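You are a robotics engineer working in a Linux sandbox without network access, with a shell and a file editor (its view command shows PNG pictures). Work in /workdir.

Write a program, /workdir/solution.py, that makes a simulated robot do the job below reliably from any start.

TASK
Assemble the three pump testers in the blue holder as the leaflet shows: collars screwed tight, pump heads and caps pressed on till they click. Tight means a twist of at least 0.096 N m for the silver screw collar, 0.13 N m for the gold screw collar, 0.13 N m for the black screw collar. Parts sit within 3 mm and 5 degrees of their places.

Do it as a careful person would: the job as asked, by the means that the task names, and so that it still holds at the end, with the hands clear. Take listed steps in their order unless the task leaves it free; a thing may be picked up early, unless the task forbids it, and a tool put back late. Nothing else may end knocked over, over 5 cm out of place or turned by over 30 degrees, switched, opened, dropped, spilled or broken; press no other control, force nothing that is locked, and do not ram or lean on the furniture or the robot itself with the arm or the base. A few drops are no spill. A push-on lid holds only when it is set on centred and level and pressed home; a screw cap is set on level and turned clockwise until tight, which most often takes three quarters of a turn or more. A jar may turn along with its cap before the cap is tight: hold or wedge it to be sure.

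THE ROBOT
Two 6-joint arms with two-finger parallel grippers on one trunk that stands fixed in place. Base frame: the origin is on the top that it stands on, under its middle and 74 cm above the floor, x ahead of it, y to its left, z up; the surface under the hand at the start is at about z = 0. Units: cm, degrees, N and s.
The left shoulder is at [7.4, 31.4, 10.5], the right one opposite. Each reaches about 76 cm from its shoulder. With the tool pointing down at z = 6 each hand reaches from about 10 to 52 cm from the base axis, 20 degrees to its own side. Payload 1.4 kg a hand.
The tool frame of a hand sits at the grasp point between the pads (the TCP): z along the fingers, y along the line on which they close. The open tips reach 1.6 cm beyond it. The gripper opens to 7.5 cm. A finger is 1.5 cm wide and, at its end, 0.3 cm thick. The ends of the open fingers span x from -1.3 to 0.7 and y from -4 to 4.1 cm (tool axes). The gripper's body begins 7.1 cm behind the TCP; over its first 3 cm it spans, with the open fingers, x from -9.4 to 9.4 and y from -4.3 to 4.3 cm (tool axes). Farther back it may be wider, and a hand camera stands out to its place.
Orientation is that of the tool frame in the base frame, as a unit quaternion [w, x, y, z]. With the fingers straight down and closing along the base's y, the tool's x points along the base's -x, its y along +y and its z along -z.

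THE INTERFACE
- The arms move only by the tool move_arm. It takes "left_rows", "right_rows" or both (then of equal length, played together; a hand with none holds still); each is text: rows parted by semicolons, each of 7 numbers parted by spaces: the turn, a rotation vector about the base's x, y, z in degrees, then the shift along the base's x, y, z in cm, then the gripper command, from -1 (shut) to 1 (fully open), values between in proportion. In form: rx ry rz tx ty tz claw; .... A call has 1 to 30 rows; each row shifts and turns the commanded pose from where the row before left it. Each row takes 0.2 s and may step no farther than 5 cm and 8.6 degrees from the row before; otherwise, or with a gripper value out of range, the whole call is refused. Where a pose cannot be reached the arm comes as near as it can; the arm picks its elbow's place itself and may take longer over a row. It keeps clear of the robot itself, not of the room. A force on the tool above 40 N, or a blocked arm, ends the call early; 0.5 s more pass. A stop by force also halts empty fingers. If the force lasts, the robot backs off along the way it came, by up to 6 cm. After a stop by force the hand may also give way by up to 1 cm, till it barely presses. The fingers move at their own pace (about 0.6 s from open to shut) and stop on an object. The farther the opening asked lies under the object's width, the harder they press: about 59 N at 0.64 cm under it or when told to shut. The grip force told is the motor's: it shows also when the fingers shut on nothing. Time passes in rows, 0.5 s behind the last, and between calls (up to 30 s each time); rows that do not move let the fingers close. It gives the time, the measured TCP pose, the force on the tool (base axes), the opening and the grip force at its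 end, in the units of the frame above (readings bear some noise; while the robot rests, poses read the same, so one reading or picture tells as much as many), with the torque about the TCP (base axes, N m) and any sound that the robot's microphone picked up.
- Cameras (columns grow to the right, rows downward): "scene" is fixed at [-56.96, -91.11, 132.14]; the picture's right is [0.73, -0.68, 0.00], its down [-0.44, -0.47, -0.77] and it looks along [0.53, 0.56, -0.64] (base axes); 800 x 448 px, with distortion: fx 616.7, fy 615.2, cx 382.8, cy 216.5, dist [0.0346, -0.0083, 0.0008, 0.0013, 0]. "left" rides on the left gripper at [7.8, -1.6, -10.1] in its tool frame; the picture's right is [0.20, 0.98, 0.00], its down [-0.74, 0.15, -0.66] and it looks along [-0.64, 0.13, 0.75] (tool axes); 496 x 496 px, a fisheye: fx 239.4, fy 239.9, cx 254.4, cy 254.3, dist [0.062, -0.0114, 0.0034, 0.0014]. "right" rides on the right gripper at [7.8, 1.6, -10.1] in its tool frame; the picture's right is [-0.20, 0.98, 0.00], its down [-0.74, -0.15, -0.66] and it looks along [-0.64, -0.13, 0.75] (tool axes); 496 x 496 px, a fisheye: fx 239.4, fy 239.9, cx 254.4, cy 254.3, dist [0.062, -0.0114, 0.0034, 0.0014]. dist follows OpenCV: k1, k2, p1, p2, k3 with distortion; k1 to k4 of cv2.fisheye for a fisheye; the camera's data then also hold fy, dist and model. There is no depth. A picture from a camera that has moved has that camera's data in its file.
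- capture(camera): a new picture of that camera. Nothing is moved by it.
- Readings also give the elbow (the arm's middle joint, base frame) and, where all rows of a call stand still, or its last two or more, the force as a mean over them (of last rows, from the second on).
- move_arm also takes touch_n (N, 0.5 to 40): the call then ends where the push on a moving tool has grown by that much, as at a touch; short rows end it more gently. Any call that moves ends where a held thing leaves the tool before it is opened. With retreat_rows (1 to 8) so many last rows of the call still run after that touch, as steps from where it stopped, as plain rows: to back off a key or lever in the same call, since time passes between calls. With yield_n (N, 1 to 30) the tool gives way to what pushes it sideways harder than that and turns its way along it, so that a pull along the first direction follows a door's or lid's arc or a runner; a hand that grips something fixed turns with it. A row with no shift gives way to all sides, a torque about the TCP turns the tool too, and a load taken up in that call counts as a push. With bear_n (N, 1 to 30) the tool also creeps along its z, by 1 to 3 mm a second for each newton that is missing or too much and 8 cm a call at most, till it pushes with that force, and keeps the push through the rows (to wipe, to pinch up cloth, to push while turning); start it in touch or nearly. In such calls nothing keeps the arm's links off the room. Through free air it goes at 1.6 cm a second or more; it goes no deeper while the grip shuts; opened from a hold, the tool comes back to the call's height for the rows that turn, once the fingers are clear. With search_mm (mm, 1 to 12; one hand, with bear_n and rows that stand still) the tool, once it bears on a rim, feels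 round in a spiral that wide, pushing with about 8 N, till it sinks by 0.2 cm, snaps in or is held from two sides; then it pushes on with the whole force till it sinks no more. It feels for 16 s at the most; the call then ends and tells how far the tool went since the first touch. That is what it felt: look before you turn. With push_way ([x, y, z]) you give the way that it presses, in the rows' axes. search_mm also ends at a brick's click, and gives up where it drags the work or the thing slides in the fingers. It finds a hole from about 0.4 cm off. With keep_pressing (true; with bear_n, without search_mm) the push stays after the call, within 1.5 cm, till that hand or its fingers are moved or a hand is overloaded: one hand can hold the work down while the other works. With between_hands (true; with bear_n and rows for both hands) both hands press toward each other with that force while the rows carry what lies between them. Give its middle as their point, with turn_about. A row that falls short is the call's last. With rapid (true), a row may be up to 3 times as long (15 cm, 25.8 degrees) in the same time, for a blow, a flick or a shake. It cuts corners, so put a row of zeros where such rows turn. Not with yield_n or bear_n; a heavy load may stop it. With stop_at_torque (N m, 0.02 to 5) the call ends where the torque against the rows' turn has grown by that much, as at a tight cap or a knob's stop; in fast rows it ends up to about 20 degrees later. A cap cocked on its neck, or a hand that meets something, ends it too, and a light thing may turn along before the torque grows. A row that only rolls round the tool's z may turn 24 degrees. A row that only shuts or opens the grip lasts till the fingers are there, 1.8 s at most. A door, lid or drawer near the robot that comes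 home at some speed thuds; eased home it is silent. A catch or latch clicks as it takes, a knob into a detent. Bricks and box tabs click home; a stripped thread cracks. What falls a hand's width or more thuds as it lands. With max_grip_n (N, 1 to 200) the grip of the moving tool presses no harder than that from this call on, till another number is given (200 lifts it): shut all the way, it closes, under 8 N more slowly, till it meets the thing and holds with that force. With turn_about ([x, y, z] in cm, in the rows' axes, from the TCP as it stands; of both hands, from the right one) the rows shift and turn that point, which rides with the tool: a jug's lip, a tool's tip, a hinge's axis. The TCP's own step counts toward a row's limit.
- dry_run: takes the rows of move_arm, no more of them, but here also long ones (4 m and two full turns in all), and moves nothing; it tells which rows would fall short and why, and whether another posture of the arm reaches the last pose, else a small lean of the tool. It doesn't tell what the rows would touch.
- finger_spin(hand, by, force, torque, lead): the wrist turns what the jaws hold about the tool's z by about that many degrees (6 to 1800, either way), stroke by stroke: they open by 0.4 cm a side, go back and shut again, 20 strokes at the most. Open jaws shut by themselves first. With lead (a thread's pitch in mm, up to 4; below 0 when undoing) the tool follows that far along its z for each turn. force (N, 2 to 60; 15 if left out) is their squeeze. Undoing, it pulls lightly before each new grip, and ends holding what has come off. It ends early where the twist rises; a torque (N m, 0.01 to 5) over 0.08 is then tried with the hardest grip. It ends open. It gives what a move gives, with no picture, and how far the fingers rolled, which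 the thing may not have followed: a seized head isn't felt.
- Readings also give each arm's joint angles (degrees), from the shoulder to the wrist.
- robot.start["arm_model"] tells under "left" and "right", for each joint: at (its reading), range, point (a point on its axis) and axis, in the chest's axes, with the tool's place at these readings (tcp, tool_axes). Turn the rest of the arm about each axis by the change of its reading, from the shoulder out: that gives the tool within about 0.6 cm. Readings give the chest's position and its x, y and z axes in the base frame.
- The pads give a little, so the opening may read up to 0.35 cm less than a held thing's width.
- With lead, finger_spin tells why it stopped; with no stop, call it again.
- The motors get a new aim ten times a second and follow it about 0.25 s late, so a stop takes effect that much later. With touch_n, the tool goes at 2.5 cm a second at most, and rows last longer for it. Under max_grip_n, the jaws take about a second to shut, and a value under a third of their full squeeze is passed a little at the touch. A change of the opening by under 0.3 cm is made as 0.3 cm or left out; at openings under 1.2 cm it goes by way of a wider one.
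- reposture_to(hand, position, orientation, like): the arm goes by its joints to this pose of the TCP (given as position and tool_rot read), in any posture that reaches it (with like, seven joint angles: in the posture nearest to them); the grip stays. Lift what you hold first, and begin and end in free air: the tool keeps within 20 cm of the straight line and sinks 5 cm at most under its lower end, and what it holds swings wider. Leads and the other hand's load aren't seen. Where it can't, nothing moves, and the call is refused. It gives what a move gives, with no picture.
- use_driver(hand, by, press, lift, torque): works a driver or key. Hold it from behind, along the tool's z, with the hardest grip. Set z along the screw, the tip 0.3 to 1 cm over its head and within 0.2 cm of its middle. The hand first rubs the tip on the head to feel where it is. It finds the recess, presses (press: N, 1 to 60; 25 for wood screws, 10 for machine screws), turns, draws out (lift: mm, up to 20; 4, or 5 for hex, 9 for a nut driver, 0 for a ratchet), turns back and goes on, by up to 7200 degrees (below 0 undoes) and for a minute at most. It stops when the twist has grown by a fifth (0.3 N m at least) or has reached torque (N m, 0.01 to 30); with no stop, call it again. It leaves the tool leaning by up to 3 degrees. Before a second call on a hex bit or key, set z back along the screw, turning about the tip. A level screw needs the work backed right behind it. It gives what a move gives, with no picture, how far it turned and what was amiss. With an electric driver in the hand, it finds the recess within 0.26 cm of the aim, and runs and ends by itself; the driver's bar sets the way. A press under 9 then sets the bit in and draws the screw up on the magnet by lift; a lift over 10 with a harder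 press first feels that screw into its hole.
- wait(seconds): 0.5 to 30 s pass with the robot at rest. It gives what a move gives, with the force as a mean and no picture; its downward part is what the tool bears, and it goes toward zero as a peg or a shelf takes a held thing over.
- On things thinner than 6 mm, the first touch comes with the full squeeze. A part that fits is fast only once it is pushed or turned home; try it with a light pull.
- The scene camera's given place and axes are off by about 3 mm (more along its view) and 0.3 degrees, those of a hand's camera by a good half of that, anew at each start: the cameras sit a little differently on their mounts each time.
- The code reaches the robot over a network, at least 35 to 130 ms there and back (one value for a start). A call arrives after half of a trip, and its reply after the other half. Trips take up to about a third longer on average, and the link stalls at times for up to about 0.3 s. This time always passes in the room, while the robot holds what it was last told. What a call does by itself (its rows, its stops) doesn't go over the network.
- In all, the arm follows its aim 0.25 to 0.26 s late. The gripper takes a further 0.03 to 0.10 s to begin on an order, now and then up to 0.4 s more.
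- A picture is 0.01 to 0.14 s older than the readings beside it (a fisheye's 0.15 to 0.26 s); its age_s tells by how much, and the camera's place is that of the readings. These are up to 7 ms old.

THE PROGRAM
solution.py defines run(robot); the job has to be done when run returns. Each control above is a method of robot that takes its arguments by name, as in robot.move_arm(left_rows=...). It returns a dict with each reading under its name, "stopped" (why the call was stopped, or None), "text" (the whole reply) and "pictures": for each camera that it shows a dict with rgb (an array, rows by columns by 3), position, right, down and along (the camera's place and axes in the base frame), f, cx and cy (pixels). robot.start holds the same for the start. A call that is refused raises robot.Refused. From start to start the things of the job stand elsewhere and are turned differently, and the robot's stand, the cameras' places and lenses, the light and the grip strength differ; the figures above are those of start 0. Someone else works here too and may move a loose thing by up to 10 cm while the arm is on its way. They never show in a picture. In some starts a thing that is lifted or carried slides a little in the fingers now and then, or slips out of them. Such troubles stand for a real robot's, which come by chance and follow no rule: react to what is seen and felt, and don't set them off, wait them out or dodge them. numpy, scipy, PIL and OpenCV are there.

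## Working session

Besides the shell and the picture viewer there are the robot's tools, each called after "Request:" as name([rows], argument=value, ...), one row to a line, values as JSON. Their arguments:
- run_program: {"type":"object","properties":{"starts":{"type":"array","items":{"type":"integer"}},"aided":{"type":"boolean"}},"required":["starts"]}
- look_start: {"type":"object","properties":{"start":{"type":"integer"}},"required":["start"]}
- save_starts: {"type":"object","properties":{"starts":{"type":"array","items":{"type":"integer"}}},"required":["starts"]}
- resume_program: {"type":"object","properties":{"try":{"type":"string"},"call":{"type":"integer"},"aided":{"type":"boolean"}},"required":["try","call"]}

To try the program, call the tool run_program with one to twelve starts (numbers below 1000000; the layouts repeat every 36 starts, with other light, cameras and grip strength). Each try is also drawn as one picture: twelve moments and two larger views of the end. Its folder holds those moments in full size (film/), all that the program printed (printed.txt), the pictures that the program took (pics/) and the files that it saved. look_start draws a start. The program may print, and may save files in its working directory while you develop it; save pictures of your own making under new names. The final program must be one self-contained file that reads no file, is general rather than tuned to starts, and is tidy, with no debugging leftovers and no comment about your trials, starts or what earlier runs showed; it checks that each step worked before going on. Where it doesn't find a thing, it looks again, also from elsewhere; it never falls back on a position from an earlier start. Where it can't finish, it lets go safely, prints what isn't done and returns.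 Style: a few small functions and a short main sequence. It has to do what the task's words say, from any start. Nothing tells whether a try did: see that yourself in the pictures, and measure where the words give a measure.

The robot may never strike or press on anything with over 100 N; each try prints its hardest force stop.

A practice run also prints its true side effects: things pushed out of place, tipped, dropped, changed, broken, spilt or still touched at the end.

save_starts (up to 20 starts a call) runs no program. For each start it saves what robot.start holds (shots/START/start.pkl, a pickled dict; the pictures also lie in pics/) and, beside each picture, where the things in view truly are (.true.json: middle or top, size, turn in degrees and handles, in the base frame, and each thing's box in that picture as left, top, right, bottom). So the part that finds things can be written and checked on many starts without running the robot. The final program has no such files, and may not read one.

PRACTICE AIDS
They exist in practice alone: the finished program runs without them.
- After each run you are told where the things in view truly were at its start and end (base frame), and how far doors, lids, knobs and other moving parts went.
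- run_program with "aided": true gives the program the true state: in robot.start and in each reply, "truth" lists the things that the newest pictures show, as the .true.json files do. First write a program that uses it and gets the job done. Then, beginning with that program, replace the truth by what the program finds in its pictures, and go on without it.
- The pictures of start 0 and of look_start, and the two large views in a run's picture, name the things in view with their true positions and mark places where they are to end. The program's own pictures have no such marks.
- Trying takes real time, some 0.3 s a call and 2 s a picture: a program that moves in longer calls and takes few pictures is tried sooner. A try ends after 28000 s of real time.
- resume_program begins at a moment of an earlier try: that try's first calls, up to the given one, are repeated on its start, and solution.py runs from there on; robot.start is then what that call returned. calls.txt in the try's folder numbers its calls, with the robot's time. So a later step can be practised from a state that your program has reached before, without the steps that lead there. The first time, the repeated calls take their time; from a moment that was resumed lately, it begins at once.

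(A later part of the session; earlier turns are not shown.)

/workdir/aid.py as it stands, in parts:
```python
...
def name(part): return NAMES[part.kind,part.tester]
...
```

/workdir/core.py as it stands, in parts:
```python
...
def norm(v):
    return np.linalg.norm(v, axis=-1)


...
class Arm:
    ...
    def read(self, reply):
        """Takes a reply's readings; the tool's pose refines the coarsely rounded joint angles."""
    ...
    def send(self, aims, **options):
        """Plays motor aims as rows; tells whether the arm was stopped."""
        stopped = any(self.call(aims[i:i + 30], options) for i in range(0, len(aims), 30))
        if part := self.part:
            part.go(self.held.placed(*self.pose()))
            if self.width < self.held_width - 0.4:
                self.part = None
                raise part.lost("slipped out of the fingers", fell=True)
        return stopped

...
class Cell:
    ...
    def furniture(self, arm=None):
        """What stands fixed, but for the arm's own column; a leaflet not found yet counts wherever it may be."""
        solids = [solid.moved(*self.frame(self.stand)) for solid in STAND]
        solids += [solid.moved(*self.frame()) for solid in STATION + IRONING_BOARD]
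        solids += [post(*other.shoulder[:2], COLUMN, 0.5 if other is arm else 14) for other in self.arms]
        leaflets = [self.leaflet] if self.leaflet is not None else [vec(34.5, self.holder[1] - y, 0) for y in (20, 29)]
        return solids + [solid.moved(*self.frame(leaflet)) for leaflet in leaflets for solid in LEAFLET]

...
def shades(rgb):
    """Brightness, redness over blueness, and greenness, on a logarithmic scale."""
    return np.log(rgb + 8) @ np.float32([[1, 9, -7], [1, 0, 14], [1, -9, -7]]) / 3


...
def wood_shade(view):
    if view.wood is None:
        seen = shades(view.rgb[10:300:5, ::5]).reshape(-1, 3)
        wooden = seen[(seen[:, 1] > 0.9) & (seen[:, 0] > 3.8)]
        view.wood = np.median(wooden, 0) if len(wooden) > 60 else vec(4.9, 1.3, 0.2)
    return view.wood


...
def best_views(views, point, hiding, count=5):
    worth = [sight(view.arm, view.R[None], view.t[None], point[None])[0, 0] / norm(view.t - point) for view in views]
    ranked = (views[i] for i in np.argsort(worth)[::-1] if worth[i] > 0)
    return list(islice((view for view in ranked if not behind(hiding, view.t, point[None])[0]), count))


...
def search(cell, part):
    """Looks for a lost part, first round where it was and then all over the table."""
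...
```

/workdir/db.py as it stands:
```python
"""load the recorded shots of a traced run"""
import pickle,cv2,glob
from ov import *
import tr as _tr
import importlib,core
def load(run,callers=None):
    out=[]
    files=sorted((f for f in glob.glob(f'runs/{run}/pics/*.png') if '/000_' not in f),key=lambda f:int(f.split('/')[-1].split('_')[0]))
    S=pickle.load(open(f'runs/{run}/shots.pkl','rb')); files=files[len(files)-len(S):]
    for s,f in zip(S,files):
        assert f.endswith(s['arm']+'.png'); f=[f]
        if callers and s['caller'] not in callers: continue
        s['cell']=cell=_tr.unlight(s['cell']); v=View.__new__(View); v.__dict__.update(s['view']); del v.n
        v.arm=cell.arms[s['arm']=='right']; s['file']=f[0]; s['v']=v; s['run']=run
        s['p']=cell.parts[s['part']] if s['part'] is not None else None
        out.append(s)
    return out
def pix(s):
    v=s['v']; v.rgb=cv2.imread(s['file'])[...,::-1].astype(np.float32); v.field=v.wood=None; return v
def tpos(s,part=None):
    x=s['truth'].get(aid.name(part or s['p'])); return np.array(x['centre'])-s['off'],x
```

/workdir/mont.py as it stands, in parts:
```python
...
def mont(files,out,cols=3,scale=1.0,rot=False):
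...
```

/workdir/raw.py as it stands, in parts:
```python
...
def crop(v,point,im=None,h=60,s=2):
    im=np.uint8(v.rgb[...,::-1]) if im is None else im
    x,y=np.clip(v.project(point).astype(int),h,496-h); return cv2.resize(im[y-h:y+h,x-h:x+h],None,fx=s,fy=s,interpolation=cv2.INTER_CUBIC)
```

```bash
cd /workdir; tail -5 runs/044_start161/printed.txt; tail -8 runs/044_start161/trace.txt | cut -c1-200; tail -3 runs/044_start161/calls.txt; for d in runs/044_*; do echo == $d; grep -E "DROP|FOUNDAS|Trying|GIVE|PICK|DONE" $d/trace.txt | sed -e 's/ \+/ /g; s/ bottle//g; s/Trying again: the//; s/slipped out of the fingers/slip/; s/grasp /g/; s/pitch /p/; s/spin /s/' | grep -v " slip\.$" | cut -c1-150; done | head -190
```

```text
[308 431]    travel left [42.67 49.09 25.24] miss [ 0.11 -0.1  -0.08] q [ 34.23  21.52  50.21  80.89 115.83  41.1 ]
[310 432] look survey left
[312 436]    travel left [22.46 45.45 15.71] miss [-0.34  0.08  0.04] q [ 30.32  -7.71 104.96  82.47  88.08  70.61]
[314 437] look survey left
[316 441]    travel left [24.25  4.18 14.36] miss [ 0.11 -0.39 -0.04] q [-45.5    9.49  90.    79.8   94.3  -81.6 ]
[318 442] look survey left
[320 448]    travel left [43.58 45.26 20.68] miss [ 0.3   0.25 -0.52] q [ 38.86  19.28  69.8   78.71 146.62  77.4 ]
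[322 449] look survey left
320 447.8 s move_arm
321 448.9 s wait
322 448.9 s capture
== runs/044_start144
[128 147] PICK cleanser cap left at [37.75 17.06 1.74] g2 p-90 s188 score 0.33 RELAY [20.99 40.14 1.75] T-B [-0.04 0.15 0.06] tilt 90/90
[150 212] PICK foundation left at [7.5 8.81 4.6 ] g0 p15 s180 score 0.99 T-B [0.11 0.1 0. ] tilt 0/0
[163 242] DROP foundation row 4/12 from [23.57 12.33 22.49] w 0.01
[198 276] FOUNDAS foundation [8.25 1.81 1.75] [-0.42 -0.91 0. ] true [7.71 4.01 3.5 ] tilt 64 yaw -134.0 z [-0.1, 7.1]
[198 276] PICK cleanser left at [20.5 11.06 5.3 ] g0 p15 s90 score 0.99 T-B [-0.19 -0.15 0. ] tilt 0/0
[211 322] DROP cleanser row 1/6 from [28.71 9.92 16.08] w 0.0
[226 336] FOUNDAS cleanser [22.25 19.06 2.1 ] [0.09 1. 0. ] true [22.01 19.01 2.1 ] tilt 90 yaw 86.0 z [0.0, 4.2]
[226 336] PICK serum left at [ 17. -18.44 4.1 ] g0 p25 s90 score 0.87 T-B [-0.09 0.45 0. ] tilt 0/0
[240 373] DROP serum row 9/17 from [35.93 15.18 15.6 ] w 0.0
[263 404] FOUNDAS serum [41.25 6.31 1.5 ] [0. 1. 0.] true [41.31 6.31 1.5 ] tilt 90 yaw -92.0 z [0.0, 3.0]
[263 404] PICK serum collar right at [38.5 7.56 0.9 ] g0 p-5 s172 score 0.21 RELAY [ 19.21 -15.05 0.9 ] T-B [-1.79 -4.15 0. ] tilt 0/0
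[270 449]  serum collar is not where it was.
[337 535] FOUNDAS serum collar [36.5 3.31 0.9 ] [0. 0. 1.] true [36.71 3.41 0.9 ] tilt 0 yaw -158.0 z [0.0, 1.8]
[337 535] PICK cleanser left at [22.25 19.06 2.1 ] g1 p-60 s82 score 0.37 RELAY [ 30.09 -21.07 5.3 ] T-B [-0.24 -0.05 0. ] tilt 90/90
[345 581]  fingers are held up on their way to the cleanser.
[347 585] PICK cleanser left at [21.99 18.83 2.1 ] g1 p70 s262 score 0.38 RELAY [ 29.98 -22.55 5.3 ] T-B [0.03 0.18 0. ] tilt 90/90
[368 660] PICK cleanser right at [ 29.99 -22.67 5.3 ] g0 p20 s90 score 0.94 T-B [-0.18 -0.02 0. ] tilt 0/0
[415 780] DONE cleanser hops 0 time 120 T-B [-0.01 -0. 0. ] tilt 0/0
[415 780] PICK serum left at [41.25 6.31 1.5 ] g1 p-60 s90 score 0.15 RELAY [ 20.16 -14.97 4.1 ] T-B [0.06 0. 0. ] tilt 90/90
[428 831]  fingers are held up on their way to the serum.
[430 836] PICK serum left at [41.19 6.47 1.5 ] g1 p-65 s75 score 0.09 RELAY [ 26.92 -23.07 4.1 ] T-B [ 0.12 -0.36 0. ] tilt 90/90
[440 885]  fingers are held up on their way to the serum.
[442 889] PICK serum left at [41.09 6.22 1.5 ] g1 p-50 s82 score 0.08 RELAY [ 21.56 -16.37 4.1 ] T-B [ 0.42 -0.21 0. ] tilt 90/90
[461 939] PICK serum left at [ 21.6 -16.45 4.1 ] g0 p20 s0 score 0.94 T-B [-0.19 0.16 0. ] tilt 0/0
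[505 1017] DONE serum hops 0 time 78 T-B [0.01 0. 0. ] tilt 0/0
[508 1044] GIVE UP foundation there is no way to take hold of the foundation true [8.41 3.71 1.8 ] tilt 90 yaw 58.0 z [0.0, 3.5]
== runs/044_start146
[128 146] PICK serum left at [30.25 -4.47 4.1 ] g0 p15 s90 score 0.99 T-B [-0.18 -0.15 0. ] tilt 0/0
[143 201] DROP serum row 6/12 from [32.83 21.3 14.52] w 0.0
[376 469] FOUNDAS serum [38.25 8.28 1.5 ] [ 0.64 -0.77 0. ] true [36.37 8.28 4.6 ] tilt 95 yaw -130.0 z [2.7, 6.6]
[376 469] PICK foundation left at [39. 11.28 4.6 ] g0 p15 s0 score 0.99 T-B [0.07 0. 0. ] tilt 0/0
[392 513] DROP foundation row 1/5 from [31.88 18.34 12.23] w 0.0
[435 571] FOUNDAS foundation [37.5 17.53 1.75] [0.09 1. 0. ] true [37.77 17.58 1.8 ] tilt 90 yaw -93.0 z [0.0, 3.5]
[435 571] PICK cleanser left at [21.75 6.03 5.3 ] g0 p15 s90 score 0.99 T-B [0.02 0.15 0. ] tilt 0/0
[448 626] DROP cleanser row 0/10 from [23.99 8.28 15.03] w 0.0
[661 979] GIVE UP serum the cleanser is not to be found true [38.07 7.38 3.2 ] tilt 127 yaw -103.0 z [-0.7, 7.0]
[879 1316] GIVE UP foundation the cleanser is not to be found true [37.77 17.58 1.8 ] tilt 90 yaw -93.0 z [0.0, 3.5]
[1101 1632] GIVE UP cleanser the cleanser is not to be found true [20.07 15.68 2.1 ] tilt 90 yaw 6.0 z [0.0, 4.2]
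== runs/044_start147
[156 182] PICK cleanser left at [ 14.75 -16.6 5.3 ] g0 p20 s270 score 0.94 T-B [-0.09 -0.35 0. ] tilt 0/0
[169 210] DROP cleanser row 9/14 from [31.22 6.96 15.07] w 0.0
[188 229] FOUNDAS cleanser [38.75 -2.35 2.1 ] [0.82 0.57 0. ] true [38.66 -2.45 2.1 ] tilt 90 yaw 125.0 z [0.0, 4.2]
[189 229] PICK foundation left at [ 22.25 -17.1 4.6 ] g0 p20 s180 score 0.94 T-B [-0.19 -0.05 0. ] tilt 0/0
[203 265] DROP foundation row 8/13 from [32.44 15. 13.65] w 0.0
[350 472] FOUNDAS foundation [8. 3.4 1.75] [ 0.82 -0.57 0. ] true [31.86 14.45 5. ] tilt 90 yaw 49.0 z [3.2, 6.7]
[351 472] PICK serum left at [ 5.5 15.65 4.1 ] g0 p-15 s270 score 0.59 T-B [0.16 0. 0. ] tilt 0/0
[360 514]  fingers are held up on their way to the serum.
[436 552] PICK serum left at [ 5.44 15.82 4.1 ] g1 p10 s210 score 0.49 RELAY [18.11 33.87 4.1 ] T-B [ 0.22 -0.17 0. ] tilt 0/0
[462 679] PICK serum left at [17.92 33.88 4.1 ] g0 p15 s90 score 0.99 T-B [ 0.34 -0.03 0. ] tilt 0/0
[477 732] DROP serum row 0/7 from [25.17 30.13 13.49] w 0.0
[492 755] FOUNDAS serum [14.25 37.4 1.5 ] [-0.98 0.17 0. ] true [14.56 37.05 1.5 ] tilt 90 yaw -7.0 z [0.0, 3.0]
[501 790] PICK cleanser right at [38.75 -2.35 2.1 ] g0 p110 s0 score 0.37 RELAY [ 22.87 -12.84 2.1 ] T-B [-0.09 -0.1 0. ] tilt 90/90
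[523 872] PICK cleanser right at [ 22.92 -12.79 2.1 ] g0 p50 s0 score 0.56 T-B [-0.16 0.14 -0. ] tilt 90/90
[602 1033] DONE cleanser hops 6 time 161 T-B [ 0.02 -0. 0. ] tilt 0/0
[617 1046] PICK foundation right at [8. 3.4 1.75] g0 p55 s0 score 0.29 T-B [25.06 12.05 3.25] tilt 90/90
[621 1062]  foundation is not where it was.
[790 1338] GIVE UP serum the foundation is not to be found true [14.56 37.05 1.5 ] tilt 90 yaw -7.0 z [0.0, 3.0]
[963 1638] GIVE UP foundation the foundation is not to be found true [33.06 15.45 5. ] tilt 90 yaw 21.0 z [3.2, 6.7]
== runs/044_start149
[124 135] PICK serum collar right at [ 37.25 -21.74 0.9 ] g2 p0 s0 score 0.25 RELAY [ 30.3 -64.14 0.9 ] T-B [ 0.05 -0.05 0. ] tilt 0/0
[145 199] PICK foundation right at [ 32.25 -52.74 4.6 ] g0 p15 s0 score 0.99 T-B [-0.15 0.05 0. ] tilt 0/0
[158 230] DROP foundation row 8/13 from [ 31.77 -22.64 13.15] w 0.0
[181 253] FOUNDAS foundation [ 23.25 -36.99 1.75] [-0.57 0.82 0. ] true [ 23.1 -36.89 1.8 ] tilt 90 yaw 37.0 z [0.0, 3.5]
[181 253] PICK serum left at [ 14.75 -22.99 4.1 ] g0 p40 s90 score 0.68 T-B [0.15 0.2 0. ] tilt 0/0
[199 307] DROP serum row 0/8 from [ 23.34 -18.64 11.78] w 0.0
[362 515] GIVE UP serum the serum is not to be found true [ 15.5 -15.59 1.5 ] tilt 90 yaw -82.0 z [0.0, 3.0]
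[393 533] PICK foundation right at [ 23.25 -36.99 1.75] g0 p-50 s180 score 0.52 RELAY [ 33.8 -49.57 4.6 ] T-B [-0.15 0.1 0.05] tilt 90/90
[415 586] PICK foundation right at [ 33.95 -49.64 4.6 ] g0 p5 s270 score 0.88 T-B [-0.05 -0.05 0. ] tilt 0/0
[457 657] DONE foundation hops 0 time 72 T-B [0.1 0.1 0. ] tilt 0/0
[457 657] PICK cleanser right at [ 48.75 -71.24 5.3 ] g1 p45 s292 score 0.45 RELAY [ 29.48 -45.34 5.3 ] T-B [ 0.05 -0.25 0. ] tilt 0/0
[484 717] PICK cleanser right at [ 29.7 -45.49 5.3 ] g0 p15 s0 score 0.99 T-B [-0. 0.2 0. ] tilt 0/0
[495 740]  fingers are held up on their way to the cleanser.
[497 745] PICK cleanser right at [ 29.77 -45.21 5.3 ] g0 p10 s270 score 0.80 T-B [-0.07 -0.08 0. ] tilt 0/0
[510 765] DROP cleanser row 3/7 from [ 31.79 -30.17 14.33] w 0.0
[537 796] FOUNDAS cleanser [ 32.5 -45.24 2.1 ] [-0.17 -0.98 0. ] true [ 32.6 -45.09 2.1 ] tilt 90 yaw -101.0 z [0.0, 4.2]
[537 796] PICK cleanser right at [ 32.5 -45.24 2.1 ] g1 p65 s278 score 0.39 RELAY [ 26.61 -52.75 5.3 ] T-B [ 0.1 0.15 -0. ] tilt 90/90
[547 826]  fingers are held up on their way to the cleanser.
[549 831] PICK cleanser right at [ 32.67 -45.21 2.1 ] g1 p75 s270 score 0.33 RELAY [ 36.33 -53.27 5.3 ] T-B [ 0.33 1.12 -0. ] tilt 90/90
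[553 840]  cleanser lies otherwise than thought.
[554 842] PICK cleanser right at [ 33.05 -44.04 2.1 ] g0 p65 s270 score 0.45 RELAY [ 35.52 -56.91 5.3 ] T-B [-0.05 -0.05 -0. ] tilt 90/90
[578 888] PICK cleanser right at [ 35.59 -57.05 5.3 ] g0 p15 s270 score 0.73 T-B [0.01 0.26 0. ] tilt 0/0
[622 957] DONE cleanser hops 0 time 69 T-B [-0.03 -0. 0. ] tilt 0/0
== runs/044_start150
[217 189] PICK cleanser head left at [12.5 25.17 0.8 ] g0 p-20 s0 score 0.44 RELAY [22.51 44.55 0.8 ] T-B [ 0.1 -0.1 0. ] tilt 0/0
[238 268] PICK serum left at [26.25 -7.83 4.1 ] g0 p15 s0 score 0.99 T-B [-0.05 -0.1 0. ] tilt 0/0
[238 268] Trying again: no free way for the left arm.
[240 286] PICK cleanser left at [ 16.75 -11.33 5.3 ] g0 p15 s180 score 0.99 T-B [0.05 0. 0. ] tilt 0/0
[254 326] DROP cleanser row 3/10 from [23.24 1.47 16.6 ] w 0.0
[281 353] FOUNDAS cleanser [ 15.75 -10.08 2.1 ] [-0.71 -0.71 -0. ] true [ 15.8 -10.13 2.1 ] tilt 90 yaw 44.0 z [0.0, 4.2]
[281 353] PICK serum left at [26.25 -7.83 4.1 ] g0 p15 s270 score 0.99 T-B [-0.05 -0.1 0. ] tilt 0/0
[294 404] DROP serum row 1/10 from [30.23 5.16 14.45] w 0.0
[363 475] FOUNDAS serum [19.5 -3.83 1.5 ] [-0.71 0.71 0. ] true [19.6 -3.93 1.5 ] tilt 90 yaw -134.0 z [0.0, 3.0]
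[420 501] PICK cleanser right at [ 15.75 -10.08 2.1 ] g0 p-60 s90 score 0.46 RELAY [ 31.03 -28.38 5.3 ] T-B [ 0.05 -0.15 0. ] tilt 90/90
[450 577] PICK cleanser right at [ 31.27 -28.46 5.3 ] g0 p15 s180 score 0.99 T-B [0.13 0.42 0. ] tilt 0/0
[495 649] DONE cleanser hops 0 time 72 T-B [ 0.01 -0. 0. ] tilt 0/0
[523 655] PICK foundation left at [ 15.25 -29.58 4.6 ] g1 p55 s142 score 0.42 RELAY [ 29.98 -22.75 4.6 ] T-B [-0.15 0.25 0. ] tilt 0/0
[554 725] PICK foundation right at [ 30.05 -22.94 4.6 ] g0 p20 s270 score 0.94 T-B [-0.05 0.11 0. ] tilt 0/0
[575 772] DROP foundation row 11/15 from [26.31 12.93 13.63] w 0.05
[608 813] FOUNDAS foundation [33.25 26.67 1.75] [-0.17 0.98 0. ] true [33.6 26.97 1.9 ] tilt 91 yaw 0.0 z [0.0, 3.8]
[611 831] PICK serum left at [19.5 -3.83 1.5 ] g0 p-55 s180 score 0.30 RELAY [28.68 -9.76 4.1 ] T-B [ 0.1 -0.1 -0. ] tilt 90/90
[636 885] PICK serum left at [28.7 -9.86 4.1 ] g0 p15 s270 score 0.99 T-B [ 0.2 -0.17 0. ] tilt 0/0
[679 952] DONE serum hops 0 time 68 T-B [-0.01 0. 0. ] tilt 0/0
[679 952] GIVE UP foundation there is no way to take hold of the foundation true [33.6 26.97 1.9 ] tilt 91 yaw 0.0 z [0.0, 3.8]
== runs/044_start152
[124 143] PICK serum right at [ 22.5 -30.32 4.1 ] g0 p15 s90 score 0.99 T-B [-0.16 0.05 0. ] tilt 0/0
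[137 194] DROP serum row 1/14 from [ 31.52 -21.91 14.52] w 0.0
[164 222] FOUNDAS serum [ 28. -32.32 1.5 ] [ 0.71 -0.71 0. ] true [ 28.04 -32.27 1.5 ] tilt 90 yaw -42.0 z [0.0, 3.0]
[164 222] PICK foundation right at [ 23.25 -15.57 4.6 ] g0 p15 s0 score 0.99 T-B [-0.21 0.1 0. ] tilt 0/0
[178 255] DROP foundation row 1/10 from [ 25.55 -11.01 14.88] w 0.0
[197 275] FOUNDAS foundation [ 13.25 -15.57 1.75] [0.97 0.26 0. ] true [ 11.84 -15.87 1.8 ] tilt 90 yaw 13.0 z [0.0, 3.5]
[197 275] PICK cleanser right at [ 15.25 -47.07 5.3 ] g0 p15 s0 score 0.99 T-B [-0.21 0.2 0. ] tilt 0/0
[210 316] DROP cleanser row 2/15 from [ 26.19 -37.04 16.75] w 0.0
[229 335] FOUNDAS cleanser [ 14. -35.07 2.1 ] [-0.17 0.98 0. ] true [ 13.94 -35.07 2.1 ] tilt 90 yaw -82.0 z [0.0, 4.2]
[229 335] PICK foundation right at [ 13.25 -15.57 1.75] g1 p70 s270 score 0.12 RELAY [25.27 23.73 4.6 ] T-B [-1.41 -0.3 0.05] tilt 90/90
[239 385]  fingers are held up on their way to the foundation.
[278 394] PICK cleanser collar right at [ 14.5 -11.82 0.9 ] g0 p-5 s90 score 0.50 RELAY [ 22.73 -45.48 0.9 ] T-B [-0.26 2.05 0. ] tilt 0/0
[282 534]  cleanser collar lies otherwise than thought.
[283 536] PICK foundation left at [ 12.12 -15.8 1.75] g1 p-55 s82 score 0.32 RELAY [25.1 41.5 4.6] T-B [-0.48 -0.27 0.05] tilt 90/90
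[296 600]  fingers are held up on their way to the foundation.
[298 605] PICK foundation left at [ 12.28 -15.99 1.75] g1 p70 s270 score 0.39 RELAY [ 18.25 -20.14 4.6 ] T-B [-0.63 -0.18 0.05] tilt 90/90
[308 660]  fingers do not hold the foundation.
[311 665] PICK foundation left at [ 13.09 -15.81 1.75] g1 p-70 s75 score 0.27 RELAY [21.63 41.94 4.6 ] T-B [-1.55 -0.36 0.05] tilt 90/90
[321 721]  fingers are held up on their way to the foundation.
[324 726] PICK foundation left at [ 12.5 -16.28 1.75] g0 p-65 s90 score 0.27 RELAY [22.47 40.8 4.6 ] T-B [-0.85 -0.09 0.05] tilt 90/90
[350 819] PICK foundation left at [22.52 40.59 4.6 ] g0 p15 s0 score 0.99 T-B [ 0.03 -0.06 0. ] tilt 180/0
[426 988]  foundation does not go in.
[426 988] GIVE UP serum too many true [ 28.04 -32.27 1.5 ] tilt 90 yaw -42.0 z [0.0, 3.0]
[439 1012] PICK foundation left at [26.82 24.08 4.6 ] g0 p15 s270 score 0.99 T-B [-0.37 -0.65 0. ] tilt 180/0
[514 1158]  foundation does not go in.
[528 1181] PICK foundation right at [25.78 23.86 4.6 ] g0 p40 s90 score 0.68 T-B [0.36 0.97 0. ] tilt 180/0
[534 1203]  foundation lies otherwise than thought.
[535 1206] PICK foundation right at [25.23 24.11 4.6 ] g0 p40 s90 score 0.66 T-B [0.91 0.72 0. ] tilt 180/0
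[546 1238]  fingers do not hold the foundation.
[551 1248] PICK foundation right at [25.25 23.72 4.6 ] g0 p45 s90 score 0.60 T-B [-6.31 5.31 -2.8 ] tilt 90/0
[555 1258]  foundation is not where it was.
[606 1336] FOUNDAS foundation [19. 28.93 1.75] [ 0.77 -0.64 0. ] true [18.94 29.03 1.8 ] tilt 90 yaw -130.0 z [0.0, 3.5]
[616 1336] PICK foundation left at [19. 28.93 1.75] g1 p70 s7 score 0.39 RELAY [ 17.53 -22. 4.6 ] T-B [-0.06 0.1 0.05] tilt 90/90
[626 1405]  fingers are held up on their way to the foundation.
[650 1410] PICK foundation left at [18.78 29.16 1.75] g1 p95 s352 score 0.34 RELAY [21.39 40.73 1.75] T-B [-0.43 0.47 0.05] tilt 90/90
[672 1476] PICK foundation left at [21.51 40.81 1.75] g0 p50 s0 score 0.54 T-B [0.04 0.12 0.05] tilt 90/90
[715 1563] DONE foundation hops 0 time 87 T-B [0. 0. 0.] tilt 0/0
[723 1563] GIVE UP cleanser there is no way to take hold of the cleanser true [ 13.94 -35.07 2.1 ] tilt 90 yaw -82.0 z [0.0, 4.2]
== runs/044_start153
[142 173] PICK foundation right at [ 26. -46.71 4.6 ] g0 p15 s0 score 0.99 T-B [-0.14 0.15 0. ] tilt 0/0
[155 197] DROP foundation row 9/13 from [ 30.71 -12.16 12.74] w 0.0
[232 276] FOUNDAS foundation [ 39.75 -13.96 1.75] [ 0.34 -0.94 0. ] true [ 39.86 -14.06 1.8 ] tilt 90 yaw -158.0 z [0.0, 3.5]
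[250 307] PICK cleanser right at [ 17. -46.71 5.3 ] g0 p15 s0 score 0.99 T-B [-0.04 0.25 0. ] tilt 0/0
[264 331] DROP cleanser row 3/11 from [ 27. -32.65 17.98] w 0.0
[299 365] FOUNDAS cleanser [ 32. -43.46 2.1 ] [ 0.87 -0.5 0. ] true [ 31.96 -43.56 2.1 ] tilt 90 yaw 61.0 z [0.0, 4.2]
[365 380] PICK serum right at [ 13.25 -22.96 4.1 ] g1 p10 s330 score 0.48 RELAY [ 18.4 -55.48 4.1 ] T-B [0.41 0.3 0. ] tilt 0/0
[390 448] PICK serum right at [ 18.46 -55.48 4.1 ] g0 p15 s0 score 0.99 T-B [-0. 0.21 0. ] tilt 0/0
[403 503] DROP serum row 12/19 from [ 34.83 -12.75 13.59] w 0.0
[438 553] FOUNDAS serum [ 40. -24.21 1.5 ] [0.94 0.34 0. ] true [ 40.16 -24.26 1.5 ] tilt 90 yaw 111.0 z [0.0, 3.0]
[438 553] PICK cleanser right at [ 32. -43.46 2.1 ] g0 p90 s0 score 0.37 RELAY [ 22.06 -47. 2.1 ] T-B [-0.04 -0.1 -0. ] tilt 90/90
[461 626] PICK cleanser right at [ 22.03 -47.05 2.1 ] g0 p50 s0 score 0.56 T-B [-0.18 0.29 0. ] tilt 90/90
[507 739] DONE cleanser hops 0 time 113 T-B [-0.01 0.1 0. ] tilt 0/0
[507 739] PICK serum right at [ 40. -24.21 1.5 ] g0 p110 s0 score 0.32 RELAY [ 17.24 -40.32 1.5 ] T-B [ 0.16 -0.05 -0. ] tilt 90/90
[531 800] PICK serum right at [ 17.18 -40.16 1.5 ] g0 p50 s0 score 0.56 T-B [-0.32 -0.1 -0. ] tilt 90/90
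[575 883] DONE serum hops 1 time 83 T-B [ 0.01 -0.1 0. ] tilt 0/0
[575 883] PICK foundation right at [ 39.75 -13.96 1.75] g0 p-110 s180 score 0.13 RELAY [ 21.94 -51.13 1.75] T-B [ 0.11 -0.1 0.05] tilt 90/90
[588 918] Trying again: no free way for the right arm.
[602 950] PICK foundation right at [ 30.07 -50.55 1.75] g0 p55 s0 score 0.43 T-B [-1.31 -2.92 0.05] tilt 90/90
[606 958]  foundation is not where it was.
[651 1012] FOUNDAS foundation [ 28.75 -53.46 1.75] [-0.42 -0.91 0. ] true [ 28.76 -53.46 1.8 ] tilt 90 yaw 157.0 z [0.0, 3.5]
[651 1012] PICK foundation right at [ 28.75 -53.46 1.75] g1 p65 s7 score 0.38 RELAY [ 36.02 -43.2 4.6 ] T-B [0.01 0. 0.05] tilt 90/90
[673 1078] PICK foundation right at [ 36.18 -43.14 4.6 ] g0 p-5 s90 score 0.64 T-B [-0.42 0.08 0. ] tilt 0/0
[713 1148] DONE foundation hops 0 time 69 T-B [ 0. -0.1 0. ] tilt 0/0
== runs/044_start155
[125 136] PICK serum right at [ 28.75 -28.57 4.1 ] g0 p15 s270 score 0.99 T-B [-0.02 0. 0. ] tilt 0/0
[139 187] DROP serum row 0/13 from [ 33.39 -22.39 14.75] w 0.0
[162 208] FOUNDAS serum [ 28.75 -28.57 4.1 ] [0. 0. 1.] true [ 28.73 -28.47 4.1 ] tilt 0 yaw -153.0 z [0.0, 8.2]
[163 208] PICK foundation right at [ 38. -35.32 4.6 ] g0 p15 s180 score 0.99 T-B [0.33 0.15 0. ] tilt 0/0
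[177 246] DROP foundation row 4/14 from [ 36.93 -18.38 14.52] w 0.0
[212 280] FOUNDAS foundation [ 40.5 -28.82 1.75] [-0.34 0.94 0. ] true [ 41.23 -30.27 1.8 ] tilt 90 yaw -159.0 z [0.0, 3.5]
[213 280] PICK serum right at [ 28.75 -28.57 4.1 ] g0 p20 s180 score 0.94 T-B [-0.02 0.1 0. ] tilt 0/0
[271 388] DONE serum hops 1 time 107 T-B [0.09 0. 0. ] tilt 0/0
[272 388] PICK cleanser right at [ 18.75 -34.57 5.3 ] g0 p10 s180 score 0.51 T-B [-0.12 0.2 0. ] tilt 0/0
[286 412] DROP cleanser row 2/14 from [ 24.58 -31.3 16.81] w 0.0
[301 426] FOUNDAS cleanser [ 18. -42.07 2.1 ] [-0.5 -0.87 0. ] true [ 17.93 -42.07 2.1 ] tilt 90 yaw 149.0 z [0.0, 4.2]
[302 426] PICK cleanser right at [ 18. -42.07 2.1 ] g0 p50 s0 score 0.53 T-B [-0.07 0. -0. ] tilt 90/90
[347 516] DONE cleanser hops 0 time 91 T-B [0.11 0.1 0. ] tilt 0/0
[347 516] PICK foundation right at [ 40.5 -28.82 1.75] g0 p65 s270 score 0.10 RELAY [ 21.48 -44.28 4.6 ] T-B [ 0.73 -1.45 0.05] tilt 90/90
[370 566] PICK foundation right at [ 21.72 -44.83 4.6 ] g0 p15 s0 score 0.99 T-B [0.3 0.06 0. ] tilt 180/0 OLD
[496 779]  foundation does not go in.
[510 800] PICK foundation left at [18.68 19.96 4.6 ] g0 p15 s180 score 0.97 T-B [-2.95 -4.73 -2.8 ] tilt 90/0
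[516 813]  foundation is not where it was.
[573 891] FOUNDAS foundation [15.5 15.43 1.75] [0.42 0.91 0. ] true [15.73 15.23 1.8 ] tilt 90 yaw 63.0 z [0.0, 3.5]
[573 891] PICK foundation left at [15.5 15.43 1.75] g0 p50 s270 score 0.56 T-B [ 0.23 -0.2 0.05] tilt 90/90
[625 992] DONE foundation hops 1 time 102 T-B [0. 0. 0.] tilt 0/0
```

```bash
cd /workdir && free -m | head -2; dmesg 2>/dev/null | tail -3; cat mont.py ov.py | head -30; cat > eps.py <<'EOF'
"""drop episodes of harness runs: the first views of each search"""
import db,re,glob,pickle,sys,cv2,aid
from db import *
np.set_printoptions(precision=2,suppress=True,linewidth=200)
def episodes(run):
    S=db.load(run); L=open(f'runs/{run}/trace.txt').read().split('\n'); out=[]
    for i,l in enumerate(L):
        if m:=re.match(r'\[(\d+) \d+\] DROP (\w+ \w+) .* from \[(.*)\]',l):
            n=int(m[1]); end=next((int(x.split()[0][1:]) for x in L[i:] if re.search('FOUND|GIVE|PICK',x)),10**9)
            shots=[s for s in S if n<s['n']<=end and s['caller']=='survey']
            if not shots: continue
            cell=shots[0]['cell']; part=next(p for p in cell.parts if str(p)==m[2])
            for s in shots: s['v'].arm=cell.arms[s['arm']=='right']
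            T=[s['truth'][aid.name(part)] for s in shots if s['truth'][aid.name(part)]['n']>n+3]
            if not T: print('never seen',run,part); continue
            x=T[min(3,len(T)-1)]
            out.append(dict(run=run,n=n,name=m[2],cell=cell,part=part,shots=shots,true=x,centre=np.array(x['centre'])-shots[0]['off']))
    return out
def views(e,k=99): return [db.pix(s) for s in e['shots'][:k]]
def free(e):
    for s in e['shots']: s['v'].rgb=s['v'].field=None
def all_eps(pat):
    for d in sorted(glob.glob(f'runs/{pat}*/shots.pkl')):
        try: yield from episodes(d.split('/')[1])
        except AssertionError: print('bad',d)
EOF
cat > s24.py <<'EOF'
from eps import *
from raw import crop
import mont
ims=[]
for e in all_eps('044'):
    print(e['run'],e['name'],len(e['shots']),e['centre'],e['true']['tilt'],'drop',e['part'].missed[0])
    if e['name']!='foundation bottle': continue
    V=views(e,8); near=best_views(V,e['centre'],e['cell'].furniture(),2)
    for v in near:
        seen=shades(v.rgb)-wood_shade(v)
        lk=1/(1+norm((seen[:,:,None]-np.float32(list(PAINTS.values())))/PAINT_SPREAD)**2)**2
        P=lk[...,1]/lk.sum(-1)
        ims+=[crop(v,e['centre'],h=70,s=1.2),crop(v,e['centre'],np.uint8(np.dstack([P*255]*3)),h=70,s=1.2)]
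    free(e)
mont.mont(ims,'v/a.png',8)
EOF
python3 s24.py
```

```text
               total        used        free      shared  buff/cache   available
Mem:            3984         374        3459          13         396        3609
import cv2,sys,numpy as np
def mont(files,out,cols=3,scale=1.0,rot=False):
    ims=[]
    for f in files:
        im=cv2.imread(f) if isinstance(f,str) else f
        if rot: im=im[::-1,::-1].copy()
        im=cv2.resize(im,None,fx=scale,fy=scale,interpolation=cv2.INTER_CUBIC if scale>1 else cv2.INTER_AREA)
        if isinstance(f,str): cv2.putText(im,f.split('/')[-1][:-4],(3,14),0,0.5,(0,255,255),1)
        ims.append(im)
    h=max(i.shape[0] for i in ims);w=max(i.shape[1] for i in ims)
    ims=[cv2.copyMakeBorder(i,0,h-i.shape[0],0,w-i.shape[1],0) for i in ims]
    while len(ims)%cols: ims.append(np.zeros_like(ims[0]))
    cv2.imwrite(out,np.vstack([np.hstack(ims[r:r+cols]) for r in range(0,len(ims),cols)]))
if __name__=='__main__':
    mont(sys.argv[5:],sys.argv[1],int(sys.argv[2]),float(sys.argv[3]),sys.argv[4]=='r')
from xp import *
from mont import mont
View.field=View.wood=None
def overlay(v,parts,half=45,sc=4,label='',colours=((0,255,0),(0,0,255),(255,255,0))):
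    c=v.project(parts[0].middle); x0,y0=(np.clip(c,half,495-half)-half).astype(int)
    im=v.rgb[y0:y0+2*half,x0:x0+2*half,::-1]; im=cv2.resize(np.uint8(255*(im/255)**0.7),None,fx=sc,fy=sc,interpolation=cv2.INTER_CUBIC)
    for part,col in zip(parts,colours):
        for u in v.project(part.marks(v.t)[0]): cv2.circle(im,tuple(np.round(((u-(x0,y0)+0.5)*sc-0.5)*4).astype(int)),5,col,-1,cv2.LINE_AA,2)
    im=im[::-1,::-1].copy(); cv2.putText(im,label,(3,14),0,0.5,(0,255,255),1); return im
044_start144 foundation bottle 8 [7.71 4.01 3.5 ] 64 drop [24.07 11.85 20.45]
044_start144 cleanser bottle 3 [22.01 19.01  2.1 ] 90 drop [28.74  9.67 13.13]
044_start144 serum bottle 5 [41.31  6.31  1.5 ] 90 drop [35.88 14.76 13.86]
044_start146 serum bottle 56 [36.37  8.28  4.6 ] 95 drop [32.92 21.13 12.74]
044_start146 foundation bottle 8 [37.77 17.58  1.8 ] 90 drop [32.14 18.37 10.  ]
044_start146 cleanser bottle 51 [20.07 15.68  2.1 ] 90 drop [23.97  8.17 11.92]
044_start147 cleanser bottle 4 [38.66 -2.45  2.1 ] 90 drop [31.32  6.68 12.08]
044_start147 foundation bottle 35 [31.86 14.45  5.  ] 90 drop [32.76 15.13 11.51]
044_start147 serum bottle 3 [14.56 37.05  1.5 ] 90 drop [25.4  29.93 11.82]
044_start149 foundation bottle 3 [ 23.1  -36.89   1.8 ] 90 drop [ 31.87 -22.6   10.83]
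044_start149 serum bottle 38 [ 15.5  -15.59   1.5 ] 90 drop [ 23.09 -19.41  10.15]
044_start149 cleanser bottle 4 [ 32.6  -45.09   2.1 ] 90 drop [ 31.84 -30.38  11.31]
044_start150 cleanser bottle 6 [ 15.8  -10.13   2.1 ] 90 drop [23.35  1.4  13.6 ]
044_start150 serum bottle 16 [19.6  -3.93  1.5 ] 90 drop [30.15  5.   12.41]
044_start150 foundation bottle 5 [33.6  26.97  1.9 ] 91 drop [26.24 13.27 11.18]
044_start152 serum bottle 6 [ 28.04 -32.27   1.5 ] 90 drop [ 31.49 -21.67  12.82]
044_start152 foundation bottle 4 [ 11.84 -15.87   1.8 ] 90 drop [ 25.67 -10.87  12.66]
044_start152 cleanser bottle 4 [ 13.94 -35.07   2.1 ] 90 drop [ 26.31 -37.01  13.91]
044_start153 foundation bottle 16 [ 39.86 -14.06   1.8 ] 90 drop [ 30.87 -12.06  10.41]
044_start153 cleanser bottle 8 [ 31.96 -43.56   2.1 ] 90 drop [ 27.31 -32.64  14.99]
044_start153 serum bottle 8 [ 40.16 -24.26   1.5 ] 90 drop [ 35.06 -12.8   11.95]
044_start155 serum bottle 5 [ 28.73 -28.47   4.1 ] 0 drop [ 33.61 -22.17  13.01]
044_start155 foundation bottle 8 [ 41.23 -30.27   1.8 ] 90 drop [ 37.07 -18.49  12.24]
044_start155 cleanser bottle 3 [ 17.93 -42.07   2.1 ] 90 drop [ 24.83 -31.53  13.78]
044_start156 serum bottle 7 [ 26.85 -47.97   1.5 ] 90 drop [ 22.4  -39.76  18.89]
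044_start156 foundation bottle 8 [ 37.95 -48.57   1.8 ] 90 drop [ 33.04 -34.35  16.96]
044_start156 cleanser bottle 3 [ 17.75 -31.87   2.1 ] 90 drop [ 30.97 -26.98  12.96]
044_start158 cleanser bottle 6 [ 30.29 -21.66   2.1 ] 90 drop [31.44 -6.21 13.41]
044_start158 foundation bottle 47 [24.99  0.54  3.3 ] 121 drop [33.63  5.8  10.98]
044_start158 serum bottle 58 [44.79 -9.76  3.6 ] 52 drop [37.59  0.1  14.52]
044_start159 cleanser bottle 16 [41.18 12.91  2.3 ] 88 drop [33.44  3.86 12.77]
044_start159 foundation bottle 12 [22.48  0.11  1.8 ] 90 drop [29.41  2.73 13.16]
044_start159 serum bottle 56 [36.88 14.61  1.5 ] 90 drop [34.08 12.68 13.41]
bad runs/044_start161/shots.pkl
```

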